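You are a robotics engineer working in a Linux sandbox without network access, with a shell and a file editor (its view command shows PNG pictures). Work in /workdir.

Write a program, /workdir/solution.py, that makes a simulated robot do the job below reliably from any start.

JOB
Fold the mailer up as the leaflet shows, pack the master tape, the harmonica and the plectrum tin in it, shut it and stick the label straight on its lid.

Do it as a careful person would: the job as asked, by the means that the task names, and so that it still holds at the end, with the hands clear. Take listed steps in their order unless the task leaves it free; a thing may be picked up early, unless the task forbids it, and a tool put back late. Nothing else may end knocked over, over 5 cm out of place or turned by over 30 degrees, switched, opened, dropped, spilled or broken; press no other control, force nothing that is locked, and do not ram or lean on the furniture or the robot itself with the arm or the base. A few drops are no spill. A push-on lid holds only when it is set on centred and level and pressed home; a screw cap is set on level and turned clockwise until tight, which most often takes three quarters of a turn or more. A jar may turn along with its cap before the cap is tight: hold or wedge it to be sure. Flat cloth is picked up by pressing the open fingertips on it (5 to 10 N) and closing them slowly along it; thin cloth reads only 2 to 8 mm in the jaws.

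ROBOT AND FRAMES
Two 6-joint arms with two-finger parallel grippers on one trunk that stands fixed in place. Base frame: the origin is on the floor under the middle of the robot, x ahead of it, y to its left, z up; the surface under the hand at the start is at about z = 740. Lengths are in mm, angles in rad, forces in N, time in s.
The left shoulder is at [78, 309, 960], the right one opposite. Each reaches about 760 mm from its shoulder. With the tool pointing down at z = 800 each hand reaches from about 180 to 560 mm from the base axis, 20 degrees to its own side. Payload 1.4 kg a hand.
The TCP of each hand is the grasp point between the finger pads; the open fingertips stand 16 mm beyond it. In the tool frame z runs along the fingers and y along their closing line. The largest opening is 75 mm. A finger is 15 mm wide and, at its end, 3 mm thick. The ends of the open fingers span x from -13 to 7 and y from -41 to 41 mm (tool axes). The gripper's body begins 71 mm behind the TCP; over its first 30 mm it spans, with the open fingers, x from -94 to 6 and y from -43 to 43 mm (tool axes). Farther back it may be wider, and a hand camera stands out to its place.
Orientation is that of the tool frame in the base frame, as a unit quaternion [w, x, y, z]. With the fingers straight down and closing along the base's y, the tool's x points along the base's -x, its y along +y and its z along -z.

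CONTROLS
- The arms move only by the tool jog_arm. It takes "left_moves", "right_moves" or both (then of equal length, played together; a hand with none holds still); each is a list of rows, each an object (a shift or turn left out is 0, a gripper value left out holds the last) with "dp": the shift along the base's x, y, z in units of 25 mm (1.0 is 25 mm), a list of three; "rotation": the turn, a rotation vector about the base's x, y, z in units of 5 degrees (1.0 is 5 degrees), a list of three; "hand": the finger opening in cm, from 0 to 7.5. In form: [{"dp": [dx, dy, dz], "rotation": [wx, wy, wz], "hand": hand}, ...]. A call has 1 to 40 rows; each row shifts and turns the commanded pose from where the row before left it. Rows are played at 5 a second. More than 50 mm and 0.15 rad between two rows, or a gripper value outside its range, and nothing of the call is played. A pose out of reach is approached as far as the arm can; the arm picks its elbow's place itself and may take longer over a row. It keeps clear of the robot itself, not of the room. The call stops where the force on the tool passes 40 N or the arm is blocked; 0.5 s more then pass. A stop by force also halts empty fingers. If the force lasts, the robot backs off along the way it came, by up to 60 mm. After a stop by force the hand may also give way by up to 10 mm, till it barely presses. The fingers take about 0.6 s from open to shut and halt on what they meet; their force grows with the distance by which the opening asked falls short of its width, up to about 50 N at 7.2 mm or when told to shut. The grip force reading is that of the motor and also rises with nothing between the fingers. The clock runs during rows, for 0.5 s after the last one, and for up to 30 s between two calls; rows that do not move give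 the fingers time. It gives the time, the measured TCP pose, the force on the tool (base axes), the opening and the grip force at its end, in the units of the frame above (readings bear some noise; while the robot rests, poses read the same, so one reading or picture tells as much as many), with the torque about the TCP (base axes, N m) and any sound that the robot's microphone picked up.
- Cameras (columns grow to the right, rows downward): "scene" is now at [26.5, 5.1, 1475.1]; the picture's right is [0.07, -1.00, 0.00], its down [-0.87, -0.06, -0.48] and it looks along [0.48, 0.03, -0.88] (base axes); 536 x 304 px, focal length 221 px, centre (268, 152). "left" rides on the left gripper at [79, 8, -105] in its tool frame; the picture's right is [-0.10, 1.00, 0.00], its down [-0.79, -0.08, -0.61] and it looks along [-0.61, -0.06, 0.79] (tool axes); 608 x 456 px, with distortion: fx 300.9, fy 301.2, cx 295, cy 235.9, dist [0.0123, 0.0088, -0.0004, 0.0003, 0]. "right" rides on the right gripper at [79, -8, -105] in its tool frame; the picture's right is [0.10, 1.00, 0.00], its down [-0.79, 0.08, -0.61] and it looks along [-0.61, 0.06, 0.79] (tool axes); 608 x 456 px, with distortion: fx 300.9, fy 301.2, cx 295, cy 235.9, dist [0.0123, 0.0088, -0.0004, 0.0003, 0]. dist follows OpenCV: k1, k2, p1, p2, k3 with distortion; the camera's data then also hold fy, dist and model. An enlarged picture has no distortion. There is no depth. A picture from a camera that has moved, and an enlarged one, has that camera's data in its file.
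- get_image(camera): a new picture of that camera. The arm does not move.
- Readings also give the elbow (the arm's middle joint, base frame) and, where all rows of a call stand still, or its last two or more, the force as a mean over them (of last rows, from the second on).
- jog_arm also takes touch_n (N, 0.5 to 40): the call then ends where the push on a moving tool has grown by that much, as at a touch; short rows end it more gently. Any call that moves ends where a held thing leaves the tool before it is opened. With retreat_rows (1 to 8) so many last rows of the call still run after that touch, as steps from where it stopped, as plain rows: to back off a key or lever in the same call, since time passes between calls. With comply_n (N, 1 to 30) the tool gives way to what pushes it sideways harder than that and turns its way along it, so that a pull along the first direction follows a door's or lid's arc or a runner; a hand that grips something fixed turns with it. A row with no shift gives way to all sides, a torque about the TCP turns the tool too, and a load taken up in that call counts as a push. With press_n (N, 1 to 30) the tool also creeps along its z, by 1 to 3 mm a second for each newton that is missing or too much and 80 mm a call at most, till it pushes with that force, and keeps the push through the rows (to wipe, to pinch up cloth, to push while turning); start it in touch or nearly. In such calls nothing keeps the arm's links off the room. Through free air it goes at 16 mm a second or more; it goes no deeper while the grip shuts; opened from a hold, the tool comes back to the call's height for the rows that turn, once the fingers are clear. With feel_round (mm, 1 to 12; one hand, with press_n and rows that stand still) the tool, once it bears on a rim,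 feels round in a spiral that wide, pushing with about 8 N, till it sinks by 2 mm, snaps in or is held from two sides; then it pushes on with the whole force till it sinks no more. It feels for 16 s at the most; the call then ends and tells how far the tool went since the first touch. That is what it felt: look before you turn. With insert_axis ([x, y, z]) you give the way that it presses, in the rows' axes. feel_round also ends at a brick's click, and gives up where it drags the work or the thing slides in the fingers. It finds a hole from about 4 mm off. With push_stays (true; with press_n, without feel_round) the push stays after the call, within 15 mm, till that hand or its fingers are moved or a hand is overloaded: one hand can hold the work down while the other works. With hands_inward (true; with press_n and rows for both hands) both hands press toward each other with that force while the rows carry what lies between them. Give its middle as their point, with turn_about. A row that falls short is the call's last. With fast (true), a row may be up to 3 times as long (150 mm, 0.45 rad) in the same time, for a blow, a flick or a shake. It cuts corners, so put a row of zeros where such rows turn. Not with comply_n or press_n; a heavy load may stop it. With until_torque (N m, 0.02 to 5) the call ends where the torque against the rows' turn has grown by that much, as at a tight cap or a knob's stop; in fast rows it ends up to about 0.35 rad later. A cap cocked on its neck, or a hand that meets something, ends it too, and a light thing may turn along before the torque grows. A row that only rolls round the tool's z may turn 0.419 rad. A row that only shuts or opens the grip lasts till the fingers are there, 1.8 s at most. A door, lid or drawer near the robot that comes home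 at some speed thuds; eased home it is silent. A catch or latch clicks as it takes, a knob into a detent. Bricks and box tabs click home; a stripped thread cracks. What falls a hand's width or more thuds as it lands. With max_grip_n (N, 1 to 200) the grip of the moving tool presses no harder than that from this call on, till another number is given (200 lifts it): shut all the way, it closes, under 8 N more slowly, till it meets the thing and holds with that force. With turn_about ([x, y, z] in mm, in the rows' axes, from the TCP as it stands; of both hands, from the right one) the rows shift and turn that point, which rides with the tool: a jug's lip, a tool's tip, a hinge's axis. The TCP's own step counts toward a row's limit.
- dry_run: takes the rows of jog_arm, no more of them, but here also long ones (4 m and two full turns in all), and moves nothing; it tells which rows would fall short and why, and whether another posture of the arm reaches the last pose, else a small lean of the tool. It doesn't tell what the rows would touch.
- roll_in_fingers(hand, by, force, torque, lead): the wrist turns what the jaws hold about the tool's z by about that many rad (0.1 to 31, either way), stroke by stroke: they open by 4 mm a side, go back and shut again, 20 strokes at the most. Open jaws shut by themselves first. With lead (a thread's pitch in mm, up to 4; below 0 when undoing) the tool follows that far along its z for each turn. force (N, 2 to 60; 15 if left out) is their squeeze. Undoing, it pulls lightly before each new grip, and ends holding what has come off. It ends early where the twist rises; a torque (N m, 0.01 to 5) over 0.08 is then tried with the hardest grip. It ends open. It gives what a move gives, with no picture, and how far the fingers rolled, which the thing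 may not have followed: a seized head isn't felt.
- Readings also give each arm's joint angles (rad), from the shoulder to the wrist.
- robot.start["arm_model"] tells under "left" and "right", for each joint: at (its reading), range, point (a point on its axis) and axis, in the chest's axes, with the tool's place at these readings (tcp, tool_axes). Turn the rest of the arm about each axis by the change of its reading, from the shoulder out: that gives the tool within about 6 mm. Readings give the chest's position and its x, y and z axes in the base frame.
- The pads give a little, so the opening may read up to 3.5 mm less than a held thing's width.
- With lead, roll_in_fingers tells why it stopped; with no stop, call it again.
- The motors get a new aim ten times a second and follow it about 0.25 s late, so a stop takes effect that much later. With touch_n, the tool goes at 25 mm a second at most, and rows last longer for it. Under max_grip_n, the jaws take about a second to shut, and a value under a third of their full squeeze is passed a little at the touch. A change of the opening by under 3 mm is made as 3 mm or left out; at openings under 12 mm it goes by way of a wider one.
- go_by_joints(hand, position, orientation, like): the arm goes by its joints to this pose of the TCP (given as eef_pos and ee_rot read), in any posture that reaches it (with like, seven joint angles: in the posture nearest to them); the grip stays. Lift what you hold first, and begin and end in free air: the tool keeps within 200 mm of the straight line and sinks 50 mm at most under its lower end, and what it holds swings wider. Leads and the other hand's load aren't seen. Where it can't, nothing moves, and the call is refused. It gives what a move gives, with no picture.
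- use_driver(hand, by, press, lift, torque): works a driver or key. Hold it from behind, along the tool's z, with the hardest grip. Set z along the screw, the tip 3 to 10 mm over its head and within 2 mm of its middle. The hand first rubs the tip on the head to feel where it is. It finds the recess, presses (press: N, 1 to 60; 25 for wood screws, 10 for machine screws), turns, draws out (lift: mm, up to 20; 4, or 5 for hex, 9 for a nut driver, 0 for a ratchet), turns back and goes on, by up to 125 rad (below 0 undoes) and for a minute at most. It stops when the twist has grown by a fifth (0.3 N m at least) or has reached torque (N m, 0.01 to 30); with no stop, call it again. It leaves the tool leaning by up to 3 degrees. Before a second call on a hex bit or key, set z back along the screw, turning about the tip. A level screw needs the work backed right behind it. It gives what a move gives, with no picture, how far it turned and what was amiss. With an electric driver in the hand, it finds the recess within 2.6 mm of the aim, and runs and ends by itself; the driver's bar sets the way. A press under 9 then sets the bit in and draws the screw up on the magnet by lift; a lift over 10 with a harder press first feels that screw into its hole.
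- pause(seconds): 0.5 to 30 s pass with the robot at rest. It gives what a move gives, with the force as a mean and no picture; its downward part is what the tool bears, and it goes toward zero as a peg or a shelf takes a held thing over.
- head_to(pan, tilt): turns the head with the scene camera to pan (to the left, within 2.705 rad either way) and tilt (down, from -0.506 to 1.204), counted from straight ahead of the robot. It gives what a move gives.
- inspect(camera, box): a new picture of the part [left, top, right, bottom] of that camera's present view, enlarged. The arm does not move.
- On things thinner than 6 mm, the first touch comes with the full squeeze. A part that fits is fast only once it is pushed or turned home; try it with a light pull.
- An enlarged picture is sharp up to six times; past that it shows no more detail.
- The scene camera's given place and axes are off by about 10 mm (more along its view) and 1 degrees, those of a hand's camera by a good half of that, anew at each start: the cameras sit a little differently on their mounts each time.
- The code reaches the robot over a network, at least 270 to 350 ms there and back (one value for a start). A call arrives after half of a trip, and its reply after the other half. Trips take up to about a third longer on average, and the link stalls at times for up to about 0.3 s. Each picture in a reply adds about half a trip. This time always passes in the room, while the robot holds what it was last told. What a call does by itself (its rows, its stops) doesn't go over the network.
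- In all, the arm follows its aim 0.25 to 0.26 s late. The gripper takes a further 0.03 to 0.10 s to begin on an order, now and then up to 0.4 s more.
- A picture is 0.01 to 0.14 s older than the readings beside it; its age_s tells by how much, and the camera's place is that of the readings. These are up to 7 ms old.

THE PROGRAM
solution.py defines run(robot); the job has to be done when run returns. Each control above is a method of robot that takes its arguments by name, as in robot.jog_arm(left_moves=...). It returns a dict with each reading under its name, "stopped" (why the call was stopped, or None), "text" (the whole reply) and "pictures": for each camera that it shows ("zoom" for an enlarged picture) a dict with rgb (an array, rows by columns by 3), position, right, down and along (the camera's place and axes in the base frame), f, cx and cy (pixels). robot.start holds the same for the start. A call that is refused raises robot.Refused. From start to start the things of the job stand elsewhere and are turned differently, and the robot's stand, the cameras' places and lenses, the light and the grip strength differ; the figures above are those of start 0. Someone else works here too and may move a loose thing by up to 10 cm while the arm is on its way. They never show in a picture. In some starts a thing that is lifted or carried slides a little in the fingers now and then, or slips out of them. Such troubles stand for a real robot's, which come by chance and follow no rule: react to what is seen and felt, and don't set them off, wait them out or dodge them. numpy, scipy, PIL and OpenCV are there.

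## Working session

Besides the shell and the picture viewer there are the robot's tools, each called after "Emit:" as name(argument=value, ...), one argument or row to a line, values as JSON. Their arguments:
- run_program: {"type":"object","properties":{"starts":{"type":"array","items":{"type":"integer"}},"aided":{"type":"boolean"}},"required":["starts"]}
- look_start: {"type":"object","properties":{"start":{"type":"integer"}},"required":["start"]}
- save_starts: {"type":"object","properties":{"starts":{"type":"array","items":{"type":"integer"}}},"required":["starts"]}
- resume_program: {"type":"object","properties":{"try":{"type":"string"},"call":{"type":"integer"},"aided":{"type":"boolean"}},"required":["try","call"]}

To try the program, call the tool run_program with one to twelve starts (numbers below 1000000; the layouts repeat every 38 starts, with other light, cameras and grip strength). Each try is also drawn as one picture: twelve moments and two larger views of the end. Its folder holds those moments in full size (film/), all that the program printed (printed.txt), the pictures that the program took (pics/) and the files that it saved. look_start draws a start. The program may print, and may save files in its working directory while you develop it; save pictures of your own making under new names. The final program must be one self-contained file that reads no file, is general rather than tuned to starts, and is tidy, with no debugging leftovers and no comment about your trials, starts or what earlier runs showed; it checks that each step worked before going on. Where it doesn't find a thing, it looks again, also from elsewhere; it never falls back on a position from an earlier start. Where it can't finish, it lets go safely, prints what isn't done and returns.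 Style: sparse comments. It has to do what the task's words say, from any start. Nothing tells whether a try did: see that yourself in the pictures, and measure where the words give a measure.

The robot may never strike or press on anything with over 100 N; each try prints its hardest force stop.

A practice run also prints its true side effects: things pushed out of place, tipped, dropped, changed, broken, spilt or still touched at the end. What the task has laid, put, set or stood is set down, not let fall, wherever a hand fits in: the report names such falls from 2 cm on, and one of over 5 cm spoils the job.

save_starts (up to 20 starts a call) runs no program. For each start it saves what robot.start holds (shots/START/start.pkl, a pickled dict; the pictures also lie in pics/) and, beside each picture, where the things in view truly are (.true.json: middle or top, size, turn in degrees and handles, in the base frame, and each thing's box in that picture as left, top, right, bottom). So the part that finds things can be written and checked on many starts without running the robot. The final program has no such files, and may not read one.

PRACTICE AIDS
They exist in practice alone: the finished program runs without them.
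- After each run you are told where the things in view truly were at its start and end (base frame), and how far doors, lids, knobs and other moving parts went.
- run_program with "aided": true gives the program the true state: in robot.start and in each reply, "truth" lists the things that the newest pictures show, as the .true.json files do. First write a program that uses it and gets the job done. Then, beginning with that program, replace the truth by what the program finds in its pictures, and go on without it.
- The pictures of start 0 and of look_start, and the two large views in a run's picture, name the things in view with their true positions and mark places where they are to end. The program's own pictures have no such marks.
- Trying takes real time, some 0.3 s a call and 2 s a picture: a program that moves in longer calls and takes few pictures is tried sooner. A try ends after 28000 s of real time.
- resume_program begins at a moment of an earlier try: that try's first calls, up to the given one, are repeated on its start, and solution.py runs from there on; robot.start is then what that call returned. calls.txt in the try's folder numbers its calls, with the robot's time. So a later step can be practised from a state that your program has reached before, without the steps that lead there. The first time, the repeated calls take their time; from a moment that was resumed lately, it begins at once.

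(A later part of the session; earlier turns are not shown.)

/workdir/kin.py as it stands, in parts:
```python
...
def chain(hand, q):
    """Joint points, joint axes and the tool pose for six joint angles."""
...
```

```bash
cd /workdir && cat dev2.py start21.py solution.py mont.py an5.py; ls runs
```

```text
import pickle, os, time
import rig as R_
from rig import *
np.set_printoptions(precision=1, suppress=True, linewidth=200)
def log(*a):
    with open('log.txt', 'a') as f: print(*[round(float(x),2) if isinstance(x,(float,np.floating)) else x for x in a], file=f)
R_.log=log
class DevRig(Rig):
    def __init__(self, robot):
        self.n=0; self.rec=[]; self.truth={t['name']:t for t in robot.start.get('truth',[])}; self.views=[]
        super().__init__(robot)
    def call(self,name,**k):
        r=super().call(name,**k); self.n+=1
        for t in r.get('truth',[]): self.truth[t['name']]=dict(t,n=self.n)
        if r.get('stopped'): log('STOPPED',self.n,r['stopped'])
        if name=='jog_arm':
            for l in r['text'].split('\n'):
                if not l.startswith(('time','left_','right_','chest','head','left joints','right joints')): log('  TEXT',self.n,l[:200])
        return r
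    def look(self,*a,**k):
        v=super().look(*a,**k)
        self.views.append(dict(n=self.n,cam=a[0],T=v.T.copy(),f=v.f,c=v.c,k=v.k,rgb=v.rgb,hidden=v.hidden,truth=dict(self.truth),arms=[(x.at,x.opening,x.q) for x in self.arms]))
        return v
    def play(self,*a,**k):
        s=super().play(*a,**k)
        self.rec.append(dict(n=self.n,t=self.reply['time'],arms=[dict(q=x.q,lag=x.lag,at=x.at,aim=x.aim,felt=x.felt,push=x.push,way=x.way,cmd=x.command) for x in self.arms],reply={a:b for a,b in self.reply.items() if a not in('pictures','truth')}))
        return s
    def show(self,a,tag=''):
        log(tag,self.n,a.hand[0],'tip',apply(a.at,TIP),'err',apply(a.at,TIP)-apply(a.aim,TIP),'lag',np.degrees(a.lag),'F',a.felt,'open',a.opening)
    def angles(self):
        return {n[7:].replace('left ','L').replace('right ','R'): t['now'] for n, t in self.truth.items() if 'now' in t and t.get('n',0)>=self.n-1 and abs(t['now'])>.5}
    def dump(self):
        pickle.dump(self.rec,open('rec.pkl','wb')); pickle.dump(self.views,open('views.pkl','wb'))
    def checkpoint(self,tag,**extra):
        d={k:v for k,v in self.__dict__.items() if k not in('robot','rec','views')}
        pickle.dump((d,extra),open(f'cp_{tag}.pkl','wb')); log('CHECKPOINT',tag,'call',self.n,'t',self.reply['time'])
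    @classmethod
    def restore(cls,robot,run,tag):
        import glob
        d,extra=pickle.load(open(sorted(glob.glob(f'/workdir/runs/{run}*/cp_{tag}.pkl'))[-1],'rb'))
        self=cls.__new__(cls); self.__dict__.update(d); self.robot=robot; self.rec=[]; self.views=[]
        return self,extra
def load_view(d):
    v=View(dict(rgb=d['rgb'],position=d['T'][:3,3],right=d['T'][:3,0],down=d['T'][:3,1],along=d['T'][:3,2],f=d['f'][0],fy=d['f'][1],cx=d['c'][0]+.5,cy=d['c'][1]+.5,dist=d['k']))
    v.hidden=d['hidden']; return v

def tool_at(box,point,z,x,tip=TIP):
    R=box[:3,:3]@tool_axes(z,x)
    return pose(apply(box,point)-R@np.array(tip,float),R)
from dev2 import *
def begin(robot):
    g,e=DevRig.restore(robot,'008','cal'); g2,_=DevRig.restore(robot,'009','cal')
    for a,b in zip(g.arms,g2.arms):
        a.model,a.fingers=b.model,b.fingers; a.aim=a.at
    return g,e['box']
import sys
sys.path.insert(0,'/workdir')
from start21 import *
def run(robot):
    g,box=begin(robot); L,R=g.arms
    try:
        B=box[:3,:3]
        zl=(np.sin(.7),0,-np.cos(.7))
        H=lambda z:tool_at(box,(-10,40,z),zl,(-1,0,0),(6,0,16))
        g.swing({L:H(60),R:tool_at(box,(40,-135,40),DOWN,(1,0,0))},grip={R:0})
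        g.move({L:[H(10),H(1)]},speed=6,rest=1)
        g.move({},push={L:B@(0,-2,-16)},rest=1)
        for tilt,side,N,speed in ((-12,0,4,8),(-4,0,4,8),(-12,0,8,8),(-4,0,8,8),(-8,20,5,8),(-8,-20,5,8),(-25,0,5,8),(4,0,3,15)):
            P=(6 if side>0 else -4 if side<0 else 1,-2.3,16)
            Rm=rx(np.radians(tilt))@ry(np.radians(side))
            S=lambda y,z:tool_at(box,(35,y,z),Rm@DOWN,Rm@(1,0,0),P)
            def st(tag):
                log(tag,g.n,'corner',apply(inv(box)@R.at,P),'lag',np.degrees(R.lag),'F',B.T@R.felt)
            log('TRIAL',tilt,side,N,speed,g.truth['mailer']['centre'],g.truth['mailer']['yaw'])
            g.move({R:S(-131,25)},push={R:(0,0,0)})
            g.move({R:[S(-131,10),S(-131,-2)]},speed=5,rest=1); st('a')
            g.move({},push={R:B@(0,7,-1)},rest=2); st(f'push')
            y=apply(inv(box)@R.at,P)[1]
            g.move({R:S(y,-2)},push={R:B@(0,N,-1)},rest=1); st(f'push')
            g.move({R:[S(y,4),S(y+1.5,14)]},push={R:B@(0,N,0)},speed=speed); st('up')
            g.look('right'); log(g.angles())
            if g.truth['mailer front wall']['now']>5:
                g.call('pause',seconds=2); g.look('right'); log(g.angles())
                g.move({R:S(y-15,14)},push={R:(0,0,0)}); g.look('right'); log('released',g.angles())
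    finally: g.dump()
import sys,pickle
from PIL import Image, ImageDraw
def montage(ims,cols,w,out,labels=None):
    h=max(int(w*i.height/i.width) for i in ims)
    M=Image.new('RGB',(cols*w,h*((len(ims)+cols-1)//cols)))
    for k,i in enumerate(ims):
        j=i.resize((w,int(w*i.height/i.width)),Image.LANCZOS)
        if labels: ImageDraw.Draw(j).text((3,3),str(labels[k]),fill='yellow')
        M.paste(j,((k%cols)*w,(k//cols)*h))
    M.save(out)
if __name__=='__main__':
    import glob
    d=sorted(glob.glob(f'runs/{sys.argv[1]}*'))[-1]
    fs=sorted(f for f in glob.glob(d+'/pics/*.png') if '/000_' not in f)
    cols=int(sys.argv[2]); w=int(sys.argv[3])
    if len(sys.argv)>4:
        sel=eval(f'list(range({len(fs)}))[{sys.argv[4]}]') if ':' in sys.argv[4] else [int(x) for x in sys.argv[4].split(',')]
    else: sel=list(range(len(fs)))
    montage([Image.open(fs[i]) for i in sel],cols,w,'view/a.png',[f'{i} '+fs[i].split('/')[-1][:-4] for i in sel]); print(d,len(fs))
from dev2 import *
import sys,glob
rec=pickle.load(open(sorted(glob.glob(f'runs/{sys.argv[1]}*'))[-1]+'/rec.pkl','rb'))
np.set_printoptions(precision=2,suppress=True,linewidth=200)
i=int(sys.argv[2]); h=HANDS[i]; last=None
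for r in rec:
    a=r['arms'][i]
    if r['n']>=int(sys.argv[3]) and r['n']<=int(sys.argv[4]):
        print(r['n'],'moved',np.degrees(a['q']-last['q']),'short',np.degrees(ik(h,a['aim'])[0]-ik(h,a['at'])[0]),'lag',np.degrees(a['lag']),'way',a['way'].round(1))
    last=a
print(np.degrees(last['q']))
002_start1
004_start0
005_start0
006_start0
006_start15
007_start0
008_start21
009_start21
010_start21
011_start21
012_start21
013_start21
```

View /workdir/start0/pics/000_scene.png

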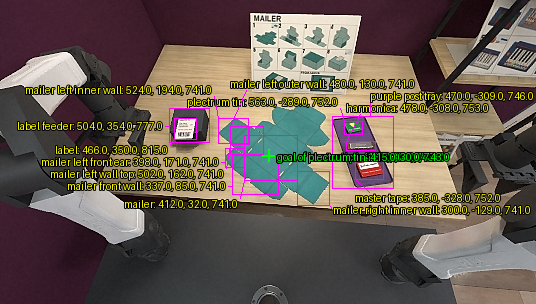

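```bash
cd /workdir && ls view shots/21 shots/21/pics runs/013_start21 runs/012_start21; cat shots/21/pics/*scene*.true.json | head -c 4000; cat runs/012_start21/log.txt | head -60
```

```text
runs/012_start21:
calls.txt
film
film.png
log.txt
pics
printed.txt
rec.pkl
solution.py
views.pkl

runs/013_start21:
calls.txt
film
film.png
log.txt
pics
printed.txt
rec.pkl
solution.py
views.pkl

shots/21:
pics
start.pkl

shots/21/pics:
000_left.json
000_left.png
000_left.true.json
000_right.json
000_right.png
000_right.true.json
000_scene.json
000_scene.png
000_scene.true.json

view:
a.png
b.png
m0.png
m1.png
{"time_s": 0.0, "things": [{"name": "mailer", "centre": [402.0, -11.0, 741.0], "size": [166.0, 113.0, 3.0], "yaw": -102.0, "tilt": 0, "foot_top_z": [740.0, 743.0], "box": [270, 185, 320, 226]}, {"name": "master tape", "centre": [550.0, -368.0, 752.0], "size": [80.0, 58.0, 16.0], "yaw": 83.0, "tilt": 0, "foot_top_z": [744.0, 760.0], "box": [376, 181, 398, 201]}, {"name": "mailer inside", "top": [406.0, -12.0, 743.0], "size": [122.0, 86.0], "yaw": -102.0}, {"name": "harmonica", "centre": [455.0, -352.0, 753.0], "size": [100.0, 27.0, 18.0], "yaw": 76.0, "tilt": 0, "foot_top_z": [744.0, 762.0], "box": [371, 202, 400, 220]}, {"name": "plectrum tin", "centre": [369.0, -336.0, 752.0], "size": [60.0, 46.0, 16.0], "yaw": 86.0, "tilt": 0, "foot_top_z": [744.0, 760.0], "box": [374, 223, 393, 241]}, {"name": "label", "centre": [439.0, 334.0, 815.0], "size": [64.0, 90.0, 0.0], "yaw": -97.0, "tilt": 0, "foot_top_z": [814.0, 816.0], "box": [202, 157, 227, 179]}, {"name": "label feeder", "centre": [476.0, 329.0, 777.0], "size": [120.0, 118.0, 75.0], "yaw": -97.0, "tilt": 0, "foot_top_z": [740.0, 815.0], "box": [201, 147, 240, 184]}, {"name": "mailer left inner wall", "centre": [443.0, 181.0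, 741.0], "handles": [[448.0, 208.0, 741.0]], "moves": "turns", "axis": [0.98, -0.21, 0.0], "pivot": [435.0, 147.0, 741.0], "now": 0.0, "shut_open": [90.0, 0.0], "box": [239, 173, 265, 198]}, {"name": "purple post tray", "centre": [463.0, -353.0, 746.0], "size": [140.0, 300.0, 12.0], "yaw": 80.0, "tilt": 0, "foot_top_z": [740.0, 752.0], "box": [361, 174, 405, 255]}, {"name": "mailer left wall top", "centre": [435.0, 144.0, 741.0], "moves": "turns", "axis": [0.98, -0.21, 0.0], "pivot": [434.0, 140.0, 741.0], "now": 0.0, "shut_open": [90.0, 0.0], "box": [253, 178, 266, 199]}, {"name": "mailer left front ear", "centre": [335.0, 111.0, 741.0], "handles": [[343.0, 129.0, 741.0]], "moves": "turns", "axis": [0.98, -0.21, 0.0], "pivot": [328.0, 87.0, 741.0], "now": -0.0, "shut_open": [90.0, 0.0], "box": [253, 203, 271, 223]}, {"name": "mailer left outer wall", "centre": [427.0, 106.0, 741.0], "moves": "turns", "axis": [0.98, -0.21, 0.0], "pivot": [420.0, 71.0, 741.0], "now": -0.0, "shut_open": [90.0, 0.0], "box": [254, 178, 282, 207]}, {"name": "mailer right inner wall", "centre": [362.0, -203.0, 741.0], "handles": [[357.0, -229.0, 741.0]], "moves": "turns", "axis": [-0.98, 0.21, 0.0], "pivot": [369.0, -168.0, 741.0], "now": 0.0, "shut_open": [90.0, 0.0], "box": [332, 210, 357, 243]}, {"name": "mailer front wall", "centre": [313.0, 8.0, 741.0], "moves": "turns", "axis": [0.21, 0.98, 0.0], "pivot": [347.0, 1.0, 741.0], "now": 0.0, "shut_open": [90.0, 0.0], "box": [263, 208, 310, 244]}, {"name": "mailer left back ear", "centre": [513.0, 74.0, 741.0], "handles": [[513.0, 93.0, 741.0]], "moves": "turns", "axis": [0.98, -0.21, 0.0], "pivot": [510.0, 48.0, 741.0], "now": 0.0, "shut_open": [90.0, 0.0], "box": [272, 171, 289, 184]}]}a 50 corner [  43.2 -133.4   -1.3] lag [ 0.1  1.5  0.7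 -1.3  0.8  0.6] F [-0.7 -1.3  5.3] hold [-29.1  17.5   2.1]
push 51 corner [  44.1 -122.8   -1.2] lag [-1.5  1.2 -1.4 -3.1  4.9 -1. ] F [ 2.8 -6.3  2.9] hold [-31.6  10.7  -4.9]
{}
  TEXT 53 right hand out of reach, approached as far as the arm can: row 7 (row 7: the arm would meet the other arm; short by 5.0 mm and 0.0 rad)
55 53 corner [ 34.9 -83.3  48.6] lag [-2.5  1.4 -3.6  2.5  0.7 -2.7] F [-0.1 -0.3 -2.3] hold [-31.4  10.6  -4.9]
{}
  TEXT 55 right hand out of reach, approached as far as the arm can: row 7 (row 7: the arm would meet the other arm; short by 4.0 mm and 0.0 rad)
90 55 corner [ 37.4 -74.8  56.9] lag [-2.9  3.6 -4.1  2.4 -0.8 -3.6] F [ 2.3 -0.3 -0.7] hold [-31.1  16.7   0.2]
{}
back 57 corner [  35.9 -173.5   67. ] lag [-2.6  1.  -0.5  0.  -0.1 -2.6] F [-1.8 -0.5 -0.2] hold [-31.1  16.7   0.2]
{}
{}
```

View /workdir/runs/012_start21/film.png

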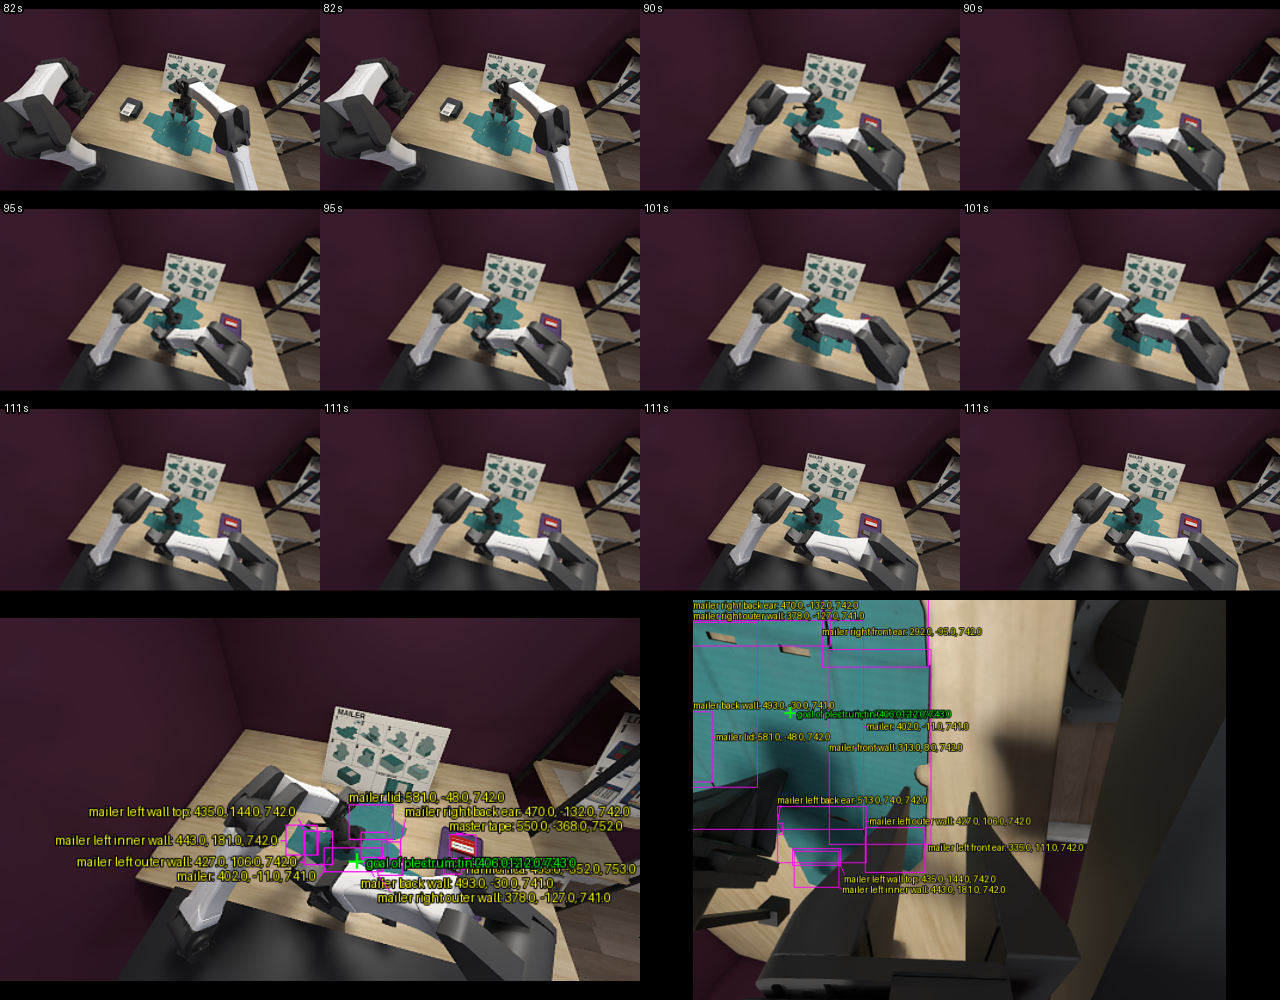

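```bash
cd /workdir && cat runs/011_start21/solution.py runs/011_start21/log.txt; cat runs/010_start21/solution.py runs/010_start21/log.txt; python3 - <<'E'
import json,glob
seen={}
for f in glob.glob('shots/*/pics/*scene.true.json'):
    for t in json.load(open(f))['things']:
        if 'handles' in t or 'moves' in t:
            seen.setdefault(t['name'],t)
for k,v in seen.items(): print(k,{a:b for a,b in v.items() if a not in('box','name')})
E
```

```text
import sys
sys.path.insert(0,'/workdir')
from start21 import *
def run(robot):
    g,box=begin(robot); L,R=g.arms
    try:
        zl=(np.sin(.6),0,-np.cos(.6))
        H=lambda z:tool_at(box,(-50,30,z),zl,(-1,0,0),(6,0,16))
        zr=(-np.sin(.05),0,-np.cos(.05))
        S=lambda y,z,t=0:tool_at(box,(60,y,z),rx(np.radians(t))@zr,(1,0,0),(6,0,16))
        def st(tag):
            log(tag,g.n,'corner',apply(inv(box)@R.at,(6,0,16)),'lag',np.degrees(R.lag),'F',B.T@R.felt,'hold',apply(inv(box)@L.at,(6,0,16)))
        B=box[:3,:3]
        g.swing({L:H(60),R:S(-132,60)})
        g.move({L:[H(10),H(1)],R:[S(-132,20),S(-132,6)]},speed=6,rest=1); st('a')
        for z in (4,2,0,-2):
            g.move({R:S(-132,z)},speed=6,rest=1); st(f'z{z}')
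        for f in (3,5,7,9):
            g.move({},push={L:B@(0,-f*.6,-16),R:B@(0,f,0)},rest=2); st(f'push{f}')
        g.look('right'); log(g.angles())
        y=apply(inv(box)@R.at,(6,0,16))[1]
        arc=lambda th,r,t=0:S(-56.5-r*np.cos(np.radians(th)),r*np.sin(np.radians(th)),t)
        for z in (0,2,4,7,10):
            g.move({R:S(y,z)},push={R:B@(0,6,0)},speed=1.5,rest=1); st(f'up{z}')
        g.look('right'); log(g.angles())
        g.move({R:[arc(25,70,5),arc(35,66,10),arc(45,62,15)]},push={R:B@(0,2,0),L:(0,0,-14)},speed=6,rest=1); st('45')
        g.look('right'); log(g.angles())
        g.move({R:[arc(60,58,15),arc(75,56,15),arc(85,56,15)]},push={R:B@(0,0,0)},speed=6,rest=1); st('90')
        g.look('right'); log(g.angles())
        g.move({R:[arc(75,56,15),arc(60,58,15),arc(30,100,15)]},speed=10,rest=1); st('back')
        g.look('right'); log(g.angles())
    finally: g.dump()
a 50 corner [  64.5 -133.6    3.4] lag [ 0.3  1.   0.4 -0.6  0.5  0.6] F [-0.7 -0.2  1.2] hold [-50.7  24.2   2.2]
z4 51 corner [  62.5 -131.6    1.7] lag [ 0.4  0.9 -0.9 -0.5 -0.2 -0.6] F [ 2.5 -0.3  0.9] hold [-50.6  24.2   2.1]
z2 52 corner [  59.8 -131.3    1.7] lag [ 0.4  0.5 -1.  -0.3 -0.8  0.2] F [ 2.2 -0.1  1.2] hold [-50.6  24.2   2. ]
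z0 53 corner [  59.6 -131.5   -0.6] lag [ 0.4  1.1 -0.8 -0.5 -0.7 -0.4] F [ 1.7 -1.1  0.1] hold [-50.6  24.3   2. ]
z-2 54 corner [  58.3 -131.8   -2.2] lag [ 0.4  1.2  0.6 -0.5 -0.5  0.5] F [-0.8  1.7  6.6] hold [-50.6  24.3   2. ]
push3 55 corner [  59.4 -130.1   -2.4] lag [-0.  -0.4  0.8 -1.6  2.4 -0.9] F [-2.  -0.9  2.7] hold [-51.9  21.8  -2.2]
push5 56 corner [  59.4 -126.1   -1.9] lag [-0.4 -1.5  0.4 -2.2  2.7 -0.8] F [-2.1 -1.  -1.2] hold [-52.8  19.8  -1.7]
push7 57 corner [  60.9 -125.5   -2. ] lag [-0.7 -1.5  0.  -2.6  4.4 -1.1] F [-1.5 -2.8 -1.6] hold [-51.7  20.6  -0.6]
push9 58 corner [  63.4 -122.9   -1.8] lag [-1.1 -0.9 -0.9 -3.8  5.5 -1.6] F [-0.1 -4.6 -0.5] hold [-53.1  21.1  -0.7]
{}
up0 60 corner [  68.5 -116.7   -1.1] lag [-1.2  0.8 -2.1 -3.2  3.2 -1.3] F [ 2.4 -5.5  1.3] hold [-54.3  21.5  -0.8]
up2 61 corner [  68.8 -116.3   -0. ] lag [-0.2 -2.1 -1.8 -3.3  3.2 -1.4] F [ 2.4 -3.  -0.7] hold [-54.5  21.5  -0.8]
up4 62 corner [  68.7 -115.8    2.7] lag [-0.2 -2.  -1.8 -3.3  3.1 -1.3] F [ 2.  -3.5 -2.2] hold [-54.5  21.5  -0.8]
up7 63 corner [  51.6 -101.7   12.8] lag [-0.3 -0.8 -1.3 -0.4  1.1 -0.8] F [ 0.4 -0.8 -1.2] hold [-54.4  21.4  -0.8]
up10 64 corner [  51.6 -100.3   11.6] lag [-0.3  1.   0.6  0.2  0.7 -0.7] F [ 0.3 -0.   1. ] hold [-54.4  21.4  -0.7]
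{'front wall': 0.6}
45 66 corner [ 60.9 -91.5  45.3] lag [ 0.6 -1.3  0.6 -0.7  1.1  0.7] F [-1.3  2.  -0.4] hold [-54.8  25.1   0.3]
{'front wall': 0.6}
90 68 corner [ 61.7 -61.4  54.5] lag [-0.2  1.1 -0.9  0.4 -0.4 -0.8] F [ 1.8 -1.9  0.8] hold [-54.8  25.1   0.3]
{'front wall': 0.6}
back 70 corner [  61.9 -142.6   49.2] lag [ 0.5 -1.3  0.5  0.7  0.5  0.8] F [-1.6  1.4 -1. ] hold [-54.8  25.1   0.3]
{'front wall': 0.6}
import sys
sys.path.insert(0,'/workdir')
from start21 import *
def run(robot):
    g,box=begin(robot); L,R=g.arms
    try:
        zl=(np.sin(.6),0,-np.cos(.6))
        H=lambda z:tool_at(box,(-50,30,z),zl,(-1,0,0),(6,0,16))
        zr=(-np.sin(.3),0,-np.cos(.3))
        S=lambda y,z,t=0:tool_at(box,(45,y,z),rx(np.radians(t))@zr,(1,0,0),(6,0,16))
        g.swing({L:H(60),R:S(-135,60)})
        g.move({L:[H(10),H(1)],R:[S(-135,20),S(-135,-2)]},speed=6,rest=1)
        def st(tag):
            g.show(R,tag); log('   corner',apply(inv(box)@R.at,(6,0,16)))
        st('down')
        B=box[:3,:3]
        g.move({},push={L:(0,0,-14),R:B@(0,4,-2)},rest=2); st('push')
        g.look('right'); log(g.angles())
        arc=lambda th,r,t=0:S(-56.5-r*np.cos(np.radians(th)),r*np.sin(np.radians(th)),t)
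        g.move({R:[S(-130,-2),S(-130,0),arc(5,73),arc(10,73)]},push={R:B@(0,4,0)},speed=1.5,rest=1); st('10')
        g.look('right'); log(g.angles())
        g.move({R:[arc(25,70,5),arc(35,66,10),arc(45,62,15)]},push={R:B@(0,2,0)},speed=6,rest=1); st('45')
        g.look('right'); log(g.angles())
        g.move({R:[arc(60,58,15),arc(75,56,15),arc(85,56,15)]},push={R:B@(0,0,0)},speed=6,rest=1); st('90')
        g.look('right'); log(g.angles())
        g.move({R:[arc(75,56,15),arc(60,58,15),arc(30,100,15)]},speed=10,rest=1); st('back')
        g.look('right'); log(g.angles())
        g.call('pause',seconds=5)
        g.look('right'); log(g.angles())
    finally: g.dump()
down 50 r tip [264.1 -29.5 739.3] err [-4.4 -3.7 -0.2] lag [ 0.1  1.6  0.5 -1.4  0.5  0.4] F [-0.9 -0.2  7.4] open 0.0
   corner [  49.6 -138.6   -2.1]
push 51 r tip [266.  -32.4 738.6] err [-2.5 -6.6 -0.9] lag [-1.   1.6 -1.2 -3.5  3.3 -1.4] F [-5.6 -1.9  6. ] open 0.0
   corner [  52.  -136.1   -2.8]
{}
10 53 r tip [294.6 -25.9 759.5] err [19.6  1.2  5.3] lag [-0.2 -1.3 -0.5 -0.8  0.8 -0.7] F [-0.9  0.6 -1.2] open 0.0
   corner [  39.8 -109.4   17.9]
{}
45 55 r tip [311.4 -35.  787.4] err [ 9.3 -2.2  2.2] lag [ 0.5 -1.5  0.9 -0.9  0.8 -0.6] F [ 0.9  1.5 -1.2] open 0.0
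   corner [ 45.3 -90.8  46. ]
{}
90 57 r tip [339.5 -41.  794.2] err [-0.7 -0.4 -3. ] lag [-0.4  0.7 -0.8  0.6 -0.6 -0.8] F [-2.9 -1.3  0.5] open 0.0
   corner [ 45.6 -62.   52.8]
{}
back 59 r tip [259.9 -25.3 791.8] err [-0.3 -1.2  0.3] lag [ 0.4 -1.1  0.7  0.5  0.6  0.6] F [ 1.7  2.1 -1. ] open 0.0
   corner [  46.2 -143.2   50.3]
{}
{}
mailer front wall {'centre': [277.0, 190.0, 741.0], 'moves': 'turns', 'axis': [0.49, 0.87, 0.0], 'pivot': [308.0, 172.0, 741.0], 'now': 0.0, 'shut_open': [90.0, 0.0]}
mailer left front ear {'centre': [330.0, 281.0, 741.0], 'handles': [[342.0, 296.0, 741.0]], 'moves': 'turns', 'axis': [0.87, -0.49, 0.0], 'pivot': [315.0, 260.0, 741.0], 'now': -0.0, 'shut_open': [90.0, 0.0]}
mailer left outer wall {'centre': [415.0, 248.0, 741.0], 'moves': 'turns', 'axis': [0.87, -0.49, 0.0], 'pivot': [398.0, 217.0, 741.0], 'now': -0.0, 'shut_open': [90.0, 0.0]}
mailer left wall top {'centre': [434.0, 282.0, 741.0], 'moves': 'turns', 'axis': [0.87, -0.49, 0.0], 'pivot': [433.0, 279.0, 741.0], 'now': 0.0, 'shut_open': [90.0, 0.0]}
mailer back wall {'centre': [437.0, 99.0, 741.0], 'moves': 'turns', 'axis': [-0.49, -0.87, 0.0], 'pivot': [406.0, 117.0, 741.0], 'now': -0.0, 'shut_open': [90.0, 0.0]}
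mailer left back ear {'centre': [487.0, 192.0, 741.0], 'handles': [[494.0, 210.0, 741.0]], 'moves': 'turns', 'axis': [0.87, -0.49, 0.0], 'pivot': [477.0, 169.0, 741.0], 'now': 0.0, 'shut_open': [90.0, 0.0]}
mailer right front ear {'centre': [226.0, 98.0, 741.0], 'handles': [[220.0, 79.0, 741.0]], 'moves': 'turns', 'axis': [-0.87, 0.49, 0.0], 'pivot': [237.0, 121.0, 741.0], 'now': -0.0, 'shut_open': [90.0, 0.0]}
mailer right outer wall {'centre': [298.0, 41.0, 741.0], 'moves': 'turns', 'axis': [-0.87, 0.49, 0.0], 'pivot': [316.0, 72.0, 741.0], 'now': -0.0, 'shut_open': [90.0, 0.0]}
mailer left inner wall {'centre': [453.0, 315.0, 741.0], 'handles': [[467.0, 339.0, 741.0]], 'moves': 'turns', 'axis': [0.87, -0.49, 0.0], 'pivot': [436.0, 285.0, 741.0], 'now': 0.0, 'shut_open': [90.0, 0.0]}
mailer right inner wall {'centre': [261.0, -26.0, 741.0], 'handles': [[247.0, -50.0, 741.0]], 'moves': 'turns', 'axis': [-0.87, 0.49, 0.0], 'pivot': [278.0, 4.0, 741.0], 'now': 0.0, 'shut_open': [90.0, 0.0]}
mailer right wall top {'centre': [397.0, 159.0, 741.0], 'moves': 'turns', 'axis': [0.6, 0.8, 0.0], 'pivot': [400.0, 157.0, 741.0], 'now': 0.0, 'shut_open': [90.0, 0.0]}
mailer right back ear {'centre': [384.0, 55.0, 741.0], 'handles': [[371.0, 70.0, 741.0]], 'moves': 'turns', 'axis': [0.6, 0.8, 0.0], 'pivot': [403.0, 38.0, 741.0], 'now': 0.0, 'shut_open': [90.0, 0.0]}
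mailer left lid wing {'centre': [353.0, 1.0, 741.0], 'handles': [[324.0, -5.0, 741.0]], 'moves': 'turns', 'axis': [-0.54, 0.84, 0.0], 'pivot': [376.0, 14.0, 741.0], 'now': 0.0, 'shut_open': [90.0, 0.0]}
mailer tuck flap {'centre': [389.0, 127.0, 741.0], 'handles': [[376.0, 147.0, 741.0]], 'moves': 'turns', 'axis': [0.84, 0.54, 0.0], 'pivot': [406.0, 100.0, 741.0], 'now': -0.0, 'shut_open': [90.0, 0.0]}
mailer lid {'centre': [436.0, 54.0, 741.0], 'moves': 'turns', 'axis': [0.84, 0.54, 0.0], 'pivot': [466.0, 8.0, 741.0], 'now': -0.0, 'shut_open': [90.0, 0.0]}
mailer right lid wing {'centre': [519.0, 107.0, 741.0], 'handles': [[536.0, 131.0, 741.0]], 'moves': 'turns', 'axis': [0.54, -0.84, 0.0], 'pivot': [497.0, 92.0, 741.0], 'now': 0.0, 'shut_open': [90.0, 0.0]}
```

```bash
cd /workdir && cat > an7.py <<'E'
from dev2 import *
import glob
np.set_printoptions(precision=3,suppress=True,linewidth=200)
for i,h in enumerate(HANDS):
    X=[];Y=[]
    for run in ('008','009','010','011'):
        for r in pickle.load(open(glob.glob(f'runs/{run}*')[0]+'/rec.pkl','rb')):
            a=r['arms'][i]; rep=r['reply']
            P,A,T=chain(h,a['q'])
            tau=-(np.cross(A,T[:3,3]-P)@np.array(rep[h+'_wrist_force'])/1000+A@np.array(rep[h+'_ft_torque']))
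            X.append(a['lag']);Y.append(tau)
    X=np.array(X);Y=np.array(Y)
    for j in range(6):
        c=np.polyfit(X[:,j],Y[:,j],1); print(h,j,c,'res deg',np.degrees(np.std(Y[:,j]-np.polyval(c,X[:,j]))/c[0]),'range',np.degrees(X[:,j].std()))
r=pickle.load(open('runs/012_start21/rec.pkl','rb'))
print(r[3]['reply'].keys()); print(r[3]['reply']['text'])
for x in pickle.load(open('runs/013_start21/rec.pkl','rb')):
    if 'out of reach' in x['reply']['text']: print(x['n'],[l for l in x['reply']['text'].split('\n') if 'out of reach' in l])
E
python3 an7.py
```

```text
left 0 [33.929  0.029] res deg 0.7020236627747294 range 0.2521474798420919
left 1 [65.845  0.212] res deg 0.958573942748915 range 2.0863102292255404
left 2 [70.508  0.007] res deg 0.366322590059867 range 1.3015330290086202
left 3 [8.247 0.028] res deg 3.467973504764829 range 3.17236505775521
left 4 [9.153 0.148] res deg 1.0268073541569736 range 1.6679123835268168
left 5 [ 4.772 -0.011] res deg 1.1014101283263764 range 0.7510657459222266
right 0 [36.84  -0.161] res deg 0.46323345376911834 range 0.4162020044087267
right 1 [8.887 0.026] res deg 3.91753826466545 range 1.0733250471313678
right 2 [50.106  0.106] res deg 0.4146750769867744 range 0.8577339777929567
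right 3 [ 6.698 -0.014] res deg 4.399400892433938 range 1.222748731212797
right 4 [7.401 0.007] res deg 0.9912569807850947 range 1.2757577541782652
right 5 [ 3.023 -0.011] res deg 1.3793809731225404 range 0.8552935448544091
dict_keys(['stopped', 'text', 'time', 'left_eef_pos', 'left_ee_rot', 'left_wrist_force', 'left_ft_torque', 'left_opening', 'left_grip_force', 'left_joint angles', 'left_elbow', 'right_eef_pos', 'right_ee_rot', 'right_wrist_force', 'right_ft_torque', 'right_opening', 'right_grip_force', 'right_joint angles', 'right_elbow', 'right hand out of reach, approached as far as the arm can', "right joints allow a turn about the tool's z of", 'chest position', 'chest axes', 'head pan, tilt'])
time: 98.0
left_eef_pos: [415.9, 15.7, 758.4]
left_ee_rot: [0.199, 0.739, 0.597, -0.24]
left_wrist_force: [2.7, -0.8, 22.3]
left_ft_torque: [-0.03, -0.02, 0.0]
left_opening: 0.0
left_grip_force: 40.3
left_joint angles: [0.545, 0.808, 0.0, 1.649, 0.442, 0.979, -1.164]
left_elbow: [240.0, 191.0, 1142.0]
right_eef_pos: [313.5, -16.0, 816.0]
right_ee_rot: [0.147, -0.601, 0.778, -0.107]
right_wrist_force: [-0.3, 0.2, -2.3]
right_ft_torque: [0.06, -0.01, -0.02]
right_opening: 30.1
right_grip_force: 0.1
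right_joint angles: [1.011, 0.546, 0.0, 1.841, 0.545, 1.874, -0.337]
right_elbow: [144.1, -167.0, 1186.0]
right hand out of reach, approached as far as the arm can: row 7 (row 7: the arm would meet the other arm; short by 5.0 mm and 0.0 rad)
right joints allow a turn about the tool's z of: [0.0, -1.745]
chest position: [-0.1, -0.1, 960.0]
chest axes: [[1.0, 0.0, 0.0003], [0.0, 1.0, 0.0], [-0.0003, 0.0, 1.0]]
head pan, tilt: [0.244, 0.885]
52 ['right hand out of reach, approached as far as the arm can: row 2 (row 2: the arm would meet the other arm; short by 5.0 mm and 0.052 rad)']
54 ['right hand out of reach, approached as far as the arm can: row 2 (row 2: the arm would meet the other arm; short by 17.0 mm and 0.052 rad)']
55 ['right hand out of reach, approached as far as the arm can: row 1 (row 1: the arm would meet the other arm; short by 3.0 mm and 0.017 rad)']
56 ['right hand out of reach, approached as far as the arm can: row 1 (row 1: the arm would meet the other arm; short by 7.0 mm and 0.0 rad)']
88 ['right hand out of reach, approached as far as the arm can: row 4 (row 4: the arm would meet the other arm; short by 5.0 mm and 0.105 rad)']
89 ['right hand out of reach, approached as far as the arm can: row 1 (row 1: the arm would meet the other arm; short by 5.0 mm and 0.0 rad)']
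90 ['right hand out of reach, approached as far as the arm can: row 1 (row 1: the arm would meet the other arm; short by 25.0 mm and 0.087 rad)']
94 ["right hand out of reach, approached as far as the arm can: row 5 (row 5: the arm would meet the robot's body; short by 2.0 mm and 0.105 rad)"]
95 ["right hand out of reach, approached as far as the arm can: row 2 (row 2: the arm would meet the robot's body; short by 21.0 mm and 0.052 rad)"]
97 ["right hand out of reach, approached as far as the arm can: row 2 (row 2: the arm would meet the robot's body; short by 23.0 mm and 0.035 rad)"]
```

```bash
cd /workdir && cat > an7.py <<'E'
from dev2 import *
import glob
np.set_printoptions(precision=2,suppress=True,linewidth=200)
for run in ('008','011'):
  for r in pickle.load(open(glob.glob(f'runs/{run}*')[0]+'/rec.pkl','rb'))[-14:]:
    for i,h in enumerate(HANDS):
        if run=='008' and i==0: continue
        a=r['arms'][i]; rep=r['reply']
        P,A,T=chain(h,a['q'])
        tau=-(np.cross(A,T[:3,3]-P)@np.array(rep[h+'_wrist_force'])/1000+A@np.array(rep[h+'_ft_torque']))
        print(run,r['n'],h[0],'lag',np.degrees(a['lag']),'tau/K',np.degrees(tau/STIFFNESS),rep[h+'_wrist_force'],rep[h+'_ft_torque'])
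E
python3 an7.py
```

```text
008 21 r lag [ 0.25 -0.71  0.45  0.31 -0.51  0.32] tau/K [-0.02 -0.05  0.1   1.29 -0.25  0.36] [0.6, -0.5, -0.3] [-0.04, -0.01, 0.04]
008 23 r lag [ 0.3  -0.74  0.47  0.25 -0.41  0.38] tau/K [ 0.2  -0.03  0.27  2.2  -1.33  0.36] [0.7, -1.9, 0.1] [-0.02, 0.0, -0.02]
008 26 r lag [ 0.28 -0.69  0.41  0.28 -0.41  0.35] tau/K [ 0.01  0.03  0.07  0.28 -0.37  0.11] [0.1, -0.2, 0.2] [-0.04, 0.01, 0.01]
008 27 r lag [ 0.34  1.26 -1.51 -0.13  0.65  1.18] tau/K [ 0.07 -0.27 -0.67 -3.87 -0.32  0.38] [-2.0, -2.0, -0.3] [0.0, 0.02, 0.05]
008 29 r lag [-0.45  1.38 -1.17  0.91 -1.16  0.64] tau/K [-0.57 -0.33 -0.87 -6.08  0.53  0.39] [-5.0, -1.5, -0.3] [0.0, -0.07, 0.0]
008 31 r lag [-0.38 -1.44  0.68 -1.41 -0.84  1.17] tau/K [ 0.09  0.02  0.5   2.15 -0.95 -0.33] [2.1, 1.4, -0.4] [-0.04, 0.01, 0.01]
008 33 r lag [ 0.35  1.07 -1.14  1.05  0.99 -1.02] tau/K [ 0.01 -0.11 -0.71 -4.56  0.03  0.07] [-2.6, -2.2, 0.3] [0.01, 0.01, 0.0]
008 35 r lag [ 0.45  1.28 -0.98  0.57  1.2  -0.97] tau/K [ 0.78 -0.44 -1.06 -6.15  0.29 -1.21] [-2.7, -5.2, -0.3] [0.03, 0.02, -0.03]
008 37 r lag [-0.4  -1.24  0.64 -1.02 -1.34 -1.02] tau/K [-0.16  0.21  0.74  3.62  0.18  0.65] [2.4, 2.0, 0.2] [-0.08, 0.02, -0.03]
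008 39 r lag [-0.3   1.23 -1.11  0.92 -0.78  1.13] tau/K [-0.21 -0.4  -0.85 -5.23 -0.12 -0.26] [-3.9, -1.6, -0.5] [0.0, -0.04, 0.03]
008 41 r lag [ 0.29 -1.6   0.87 -0.8   1.21  1.32] tau/K [ 0.02  0.25  0.76  5.   -0.   -0.36] [2.7, 2.3, 0.1] [0.02, 0.01, 0.03]
008 43 r lag [ 0.47 -1.48  0.73 -0.78  0.86  0.71] tau/K [-0.22  0.11  0.77  5.12  0.61 -0.28] [2.3, 3.2, -0.3] [-0.04, 0.05, 0.07]
008 45 r lag [-0.11  1.78 -1.8   0.87 -0.53 -0.4 ] tau/K [ 0.06 -0.62 -1.05 -6.27 -0.84  0.51] [-3.6, -3.2, -1.3] [-0.02, -0.07, -0.06]
008 48 r lag [-0.15 -0.85  1.03  0.18  0.56 -2.19] tau/K [-0.05  0.11  0.34  1.77  0.33  0.04] [1.1, -0.5, 0.8] [0.02, -0.06, -0.01]
011 53 l lag [ 0.24  1.67  0.68 -1.75 -0.72  0.2 ] tau/K [ 0.43  1.79  0.7  -0.88  0.61 -0.43] [-0.6, 2.0, 6.5] [0.07, 0.02, 0.02]
011 53 r lag [ 0.41  1.06 -0.79 -0.54 -0.65 -0.37] tau/K [-0.09 -0.27 -0.58 -2.84  0.17 -0.24] [-1.4, -1.4, 0.1] [-0.04, -0.02, 0.0]
011 54 l lag [ 0.24  1.67  0.68 -1.75 -0.72  0.2 ] tau/K [ 0.55  1.59  0.69 -0.28  0.02 -0.02] [0.0, 2.1, 5.6] [0.05, 0.0, -0.02]
011 54 r lag [ 0.39  1.16  0.62 -0.5  -0.55  0.5 ] tau/K [ 0.34  1.62  1.11  0.73 -1.75  0.16] [1.8, 0.4, 6.6] [-0.08, 0.04, -0.05]
011 55 l lag [ 0.07  6.11  3.18  3.44  4.19 -0.23] tau/K [ 0.19  5.56  2.89  1.96  5.17 -0.46] [-0.4, 0.9, 18.4] [0.08, 0.02, 0.04]
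011 55 r lag [-0.02 -0.36  0.8  -1.64  2.44 -0.91] tau/K [-0.41  0.81  0.75  1.56  1.81 -0.42] [-0.6, 2.2, 2.8] [-0.01, 0.09, -0.02]
011 56 l lag [-0.14  4.16  4.21  5.51  3.8   0.69] tau/K [0.35 4.96 3.5  7.98 3.85 0.94] [3.7, -1.4, 14.2] [0.0, -0.03, 0.03]
011 56 r lag [-0.36 -1.47  0.35 -2.17  2.75 -0.81] tau/K [-0.58 -0.15  0.38  2.75  2.57 -0.22] [-0.7, 3.0, -1.8] [-0.03, 0.07, 0.03]
011 57 l lag [-0.21  4.17  3.1   7.05  3.39  0.54] tau/K [-0.13  4.14  2.78  5.91  4.55  0.71] [1.8, -1.8, 12.1] [-0.04, -0.06, 0.01]
011 57 r lag [-0.71 -1.49  0.03 -2.56  4.42 -1.06] tau/K [-0.8  -0.44 -0.23  0.23  3.83 -0.88] [-2.8, 1.8, -2.0] [0.06, 0.06, 0.0]
011 58 l lag [0.03 4.34 3.28 8.68 2.95 0.9 ] tau/K [0.04 4.29 3.2  8.1  4.01 0.85] [3.5, -2.5, 11.8] [-0.01, -0.04, 0.06]
011 58 r lag [-1.07 -0.89 -0.88 -3.82  5.47 -1.57] tau/K [-0.63 -0.75 -1.3  -5.52  3.38 -1.16] [-4.6, -1.8, -0.8] [0.06, 0.09, -0.01]
011 60 l lag [0.14 4.23 3.46 8.47 2.92 0.88] tau/K [0.27 4.2  2.88 6.4  3.82 0.41] [2.6, -1.1, 12.1] [-0.09, -0.04, 0.1]
011 60 r lag [-1.21  0.78 -2.06 -3.24  3.21 -1.31] tau/K [-0.94 -0.28 -1.1  -5.82  3.97 -1.38] [-5.9, -1.2, 1.3] [0.07, -0.01, 0.0]
011 61 l lag [0.16 4.24 3.45 8.47 2.93 0.9 ] tau/K [0.16 4.1  3.08 7.97 3.45 1.14] [3.6, -2.0, 11.2] [-0.03, -0.07, 0.02]
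011 61 r lag [-0.19 -2.11 -1.84 -3.29  3.24 -1.41] tau/K [-0.37 -0.63 -1.07 -4.55  1.77 -0.92] [-3.4, -1.7, -0.7] [0.0, 0.0, -0.03]
011 62 l lag [0.16 4.24 3.45 8.47 2.93 0.9 ] tau/K [0.07 4.5  3.24 7.86 4.27 1.01] [3.2, -2.1, 12.6] [-0.05, -0.07, 0.03]
011 62 r lag [-0.21 -1.97 -1.84 -3.34  3.09 -1.34] tau/K [-0.52 -0.96 -1.23 -4.32  2.78 -0.97] [-3.8, -1.3, -2.2] [0.02, 0.05, -0.01]
011 63 l lag [0.15 4.26 3.42 8.49 2.93 0.89] tau/K [0.27 4.55 3.37 8.59 3.75 1.26] [3.9, -1.8, 12.5] [-0.07, -0.08, 0.02]
011 63 r lag [-0.25 -0.79 -1.31 -0.37  1.12 -0.79] tau/K [-0.14 -0.41 -0.39 -1.17  0.86 -0.31] [-0.9, -0.2, -1.2] [-0.02, 0.04, -0.01]
011 64 l lag [0.15 4.27 3.42 8.47 2.93 0.89] tau/K [0.47 4.04 2.9  7.09 2.61 1.1 ] [3.4, -0.7, 11.3] [-0.05, -0.09, 0.02]
011 64 r lag [-0.29  0.97  0.6   0.19  0.68 -0.72] tau/K [ 0.04  0.21  0.06 -0.34  0.01 -0.14] [-0.1, -0.3, 1.0] [0.04, 0.03, -0.02]
011 66 l lag [-0.27  3.01  1.59  1.27  4.02 -0.44] tau/K [-0.44  2.82  1.5   1.42  4.43 -0.26] [-1.0, -1.0, 9.2] [-0.04, -0.01, 0.03]
011 66 r lag [ 0.63 -1.31  0.59 -0.7   1.06  0.65] tau/K [ 0.26  0.1   0.46  2.45 -0.85  0.58] [2.2, 0.9, -0.4] [0.0, 0.03, 0.03]
011 68 l lag [-0.28  2.92  1.79  1.04  3.98 -0.4 ] tau/K [-0.56  2.54  1.05 -0.73  4.75 -0.46] [-2.3, -0.4, 9.0] [-0.05, 0.03, -0.03]
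011 68 r lag [-0.2   1.09 -0.88  0.41 -0.42 -0.79] tau/K [-0.15 -0.04 -0.52 -3.18  0.37 -0.37] [-2.2, -1.4, 0.8] [0.0, -0.02, 0.0]
011 70 l lag [-0.28  2.92  1.79  1.04  3.98 -0.4 ] tau/K [-0.16  3.11  1.72  1.72  4.01 -0.32] [-0.2, -0.5, 10.1] [-0.01, 0.07, 0.02]
011 70 r lag [ 0.46 -1.26  0.55  0.75  0.55  0.81] tau/K [ 0.16 -0.01  0.39  2.62 -0.29  0.3 ] [1.7, 1.3, -1.0] [0.03, 0.04, 0.02]
```

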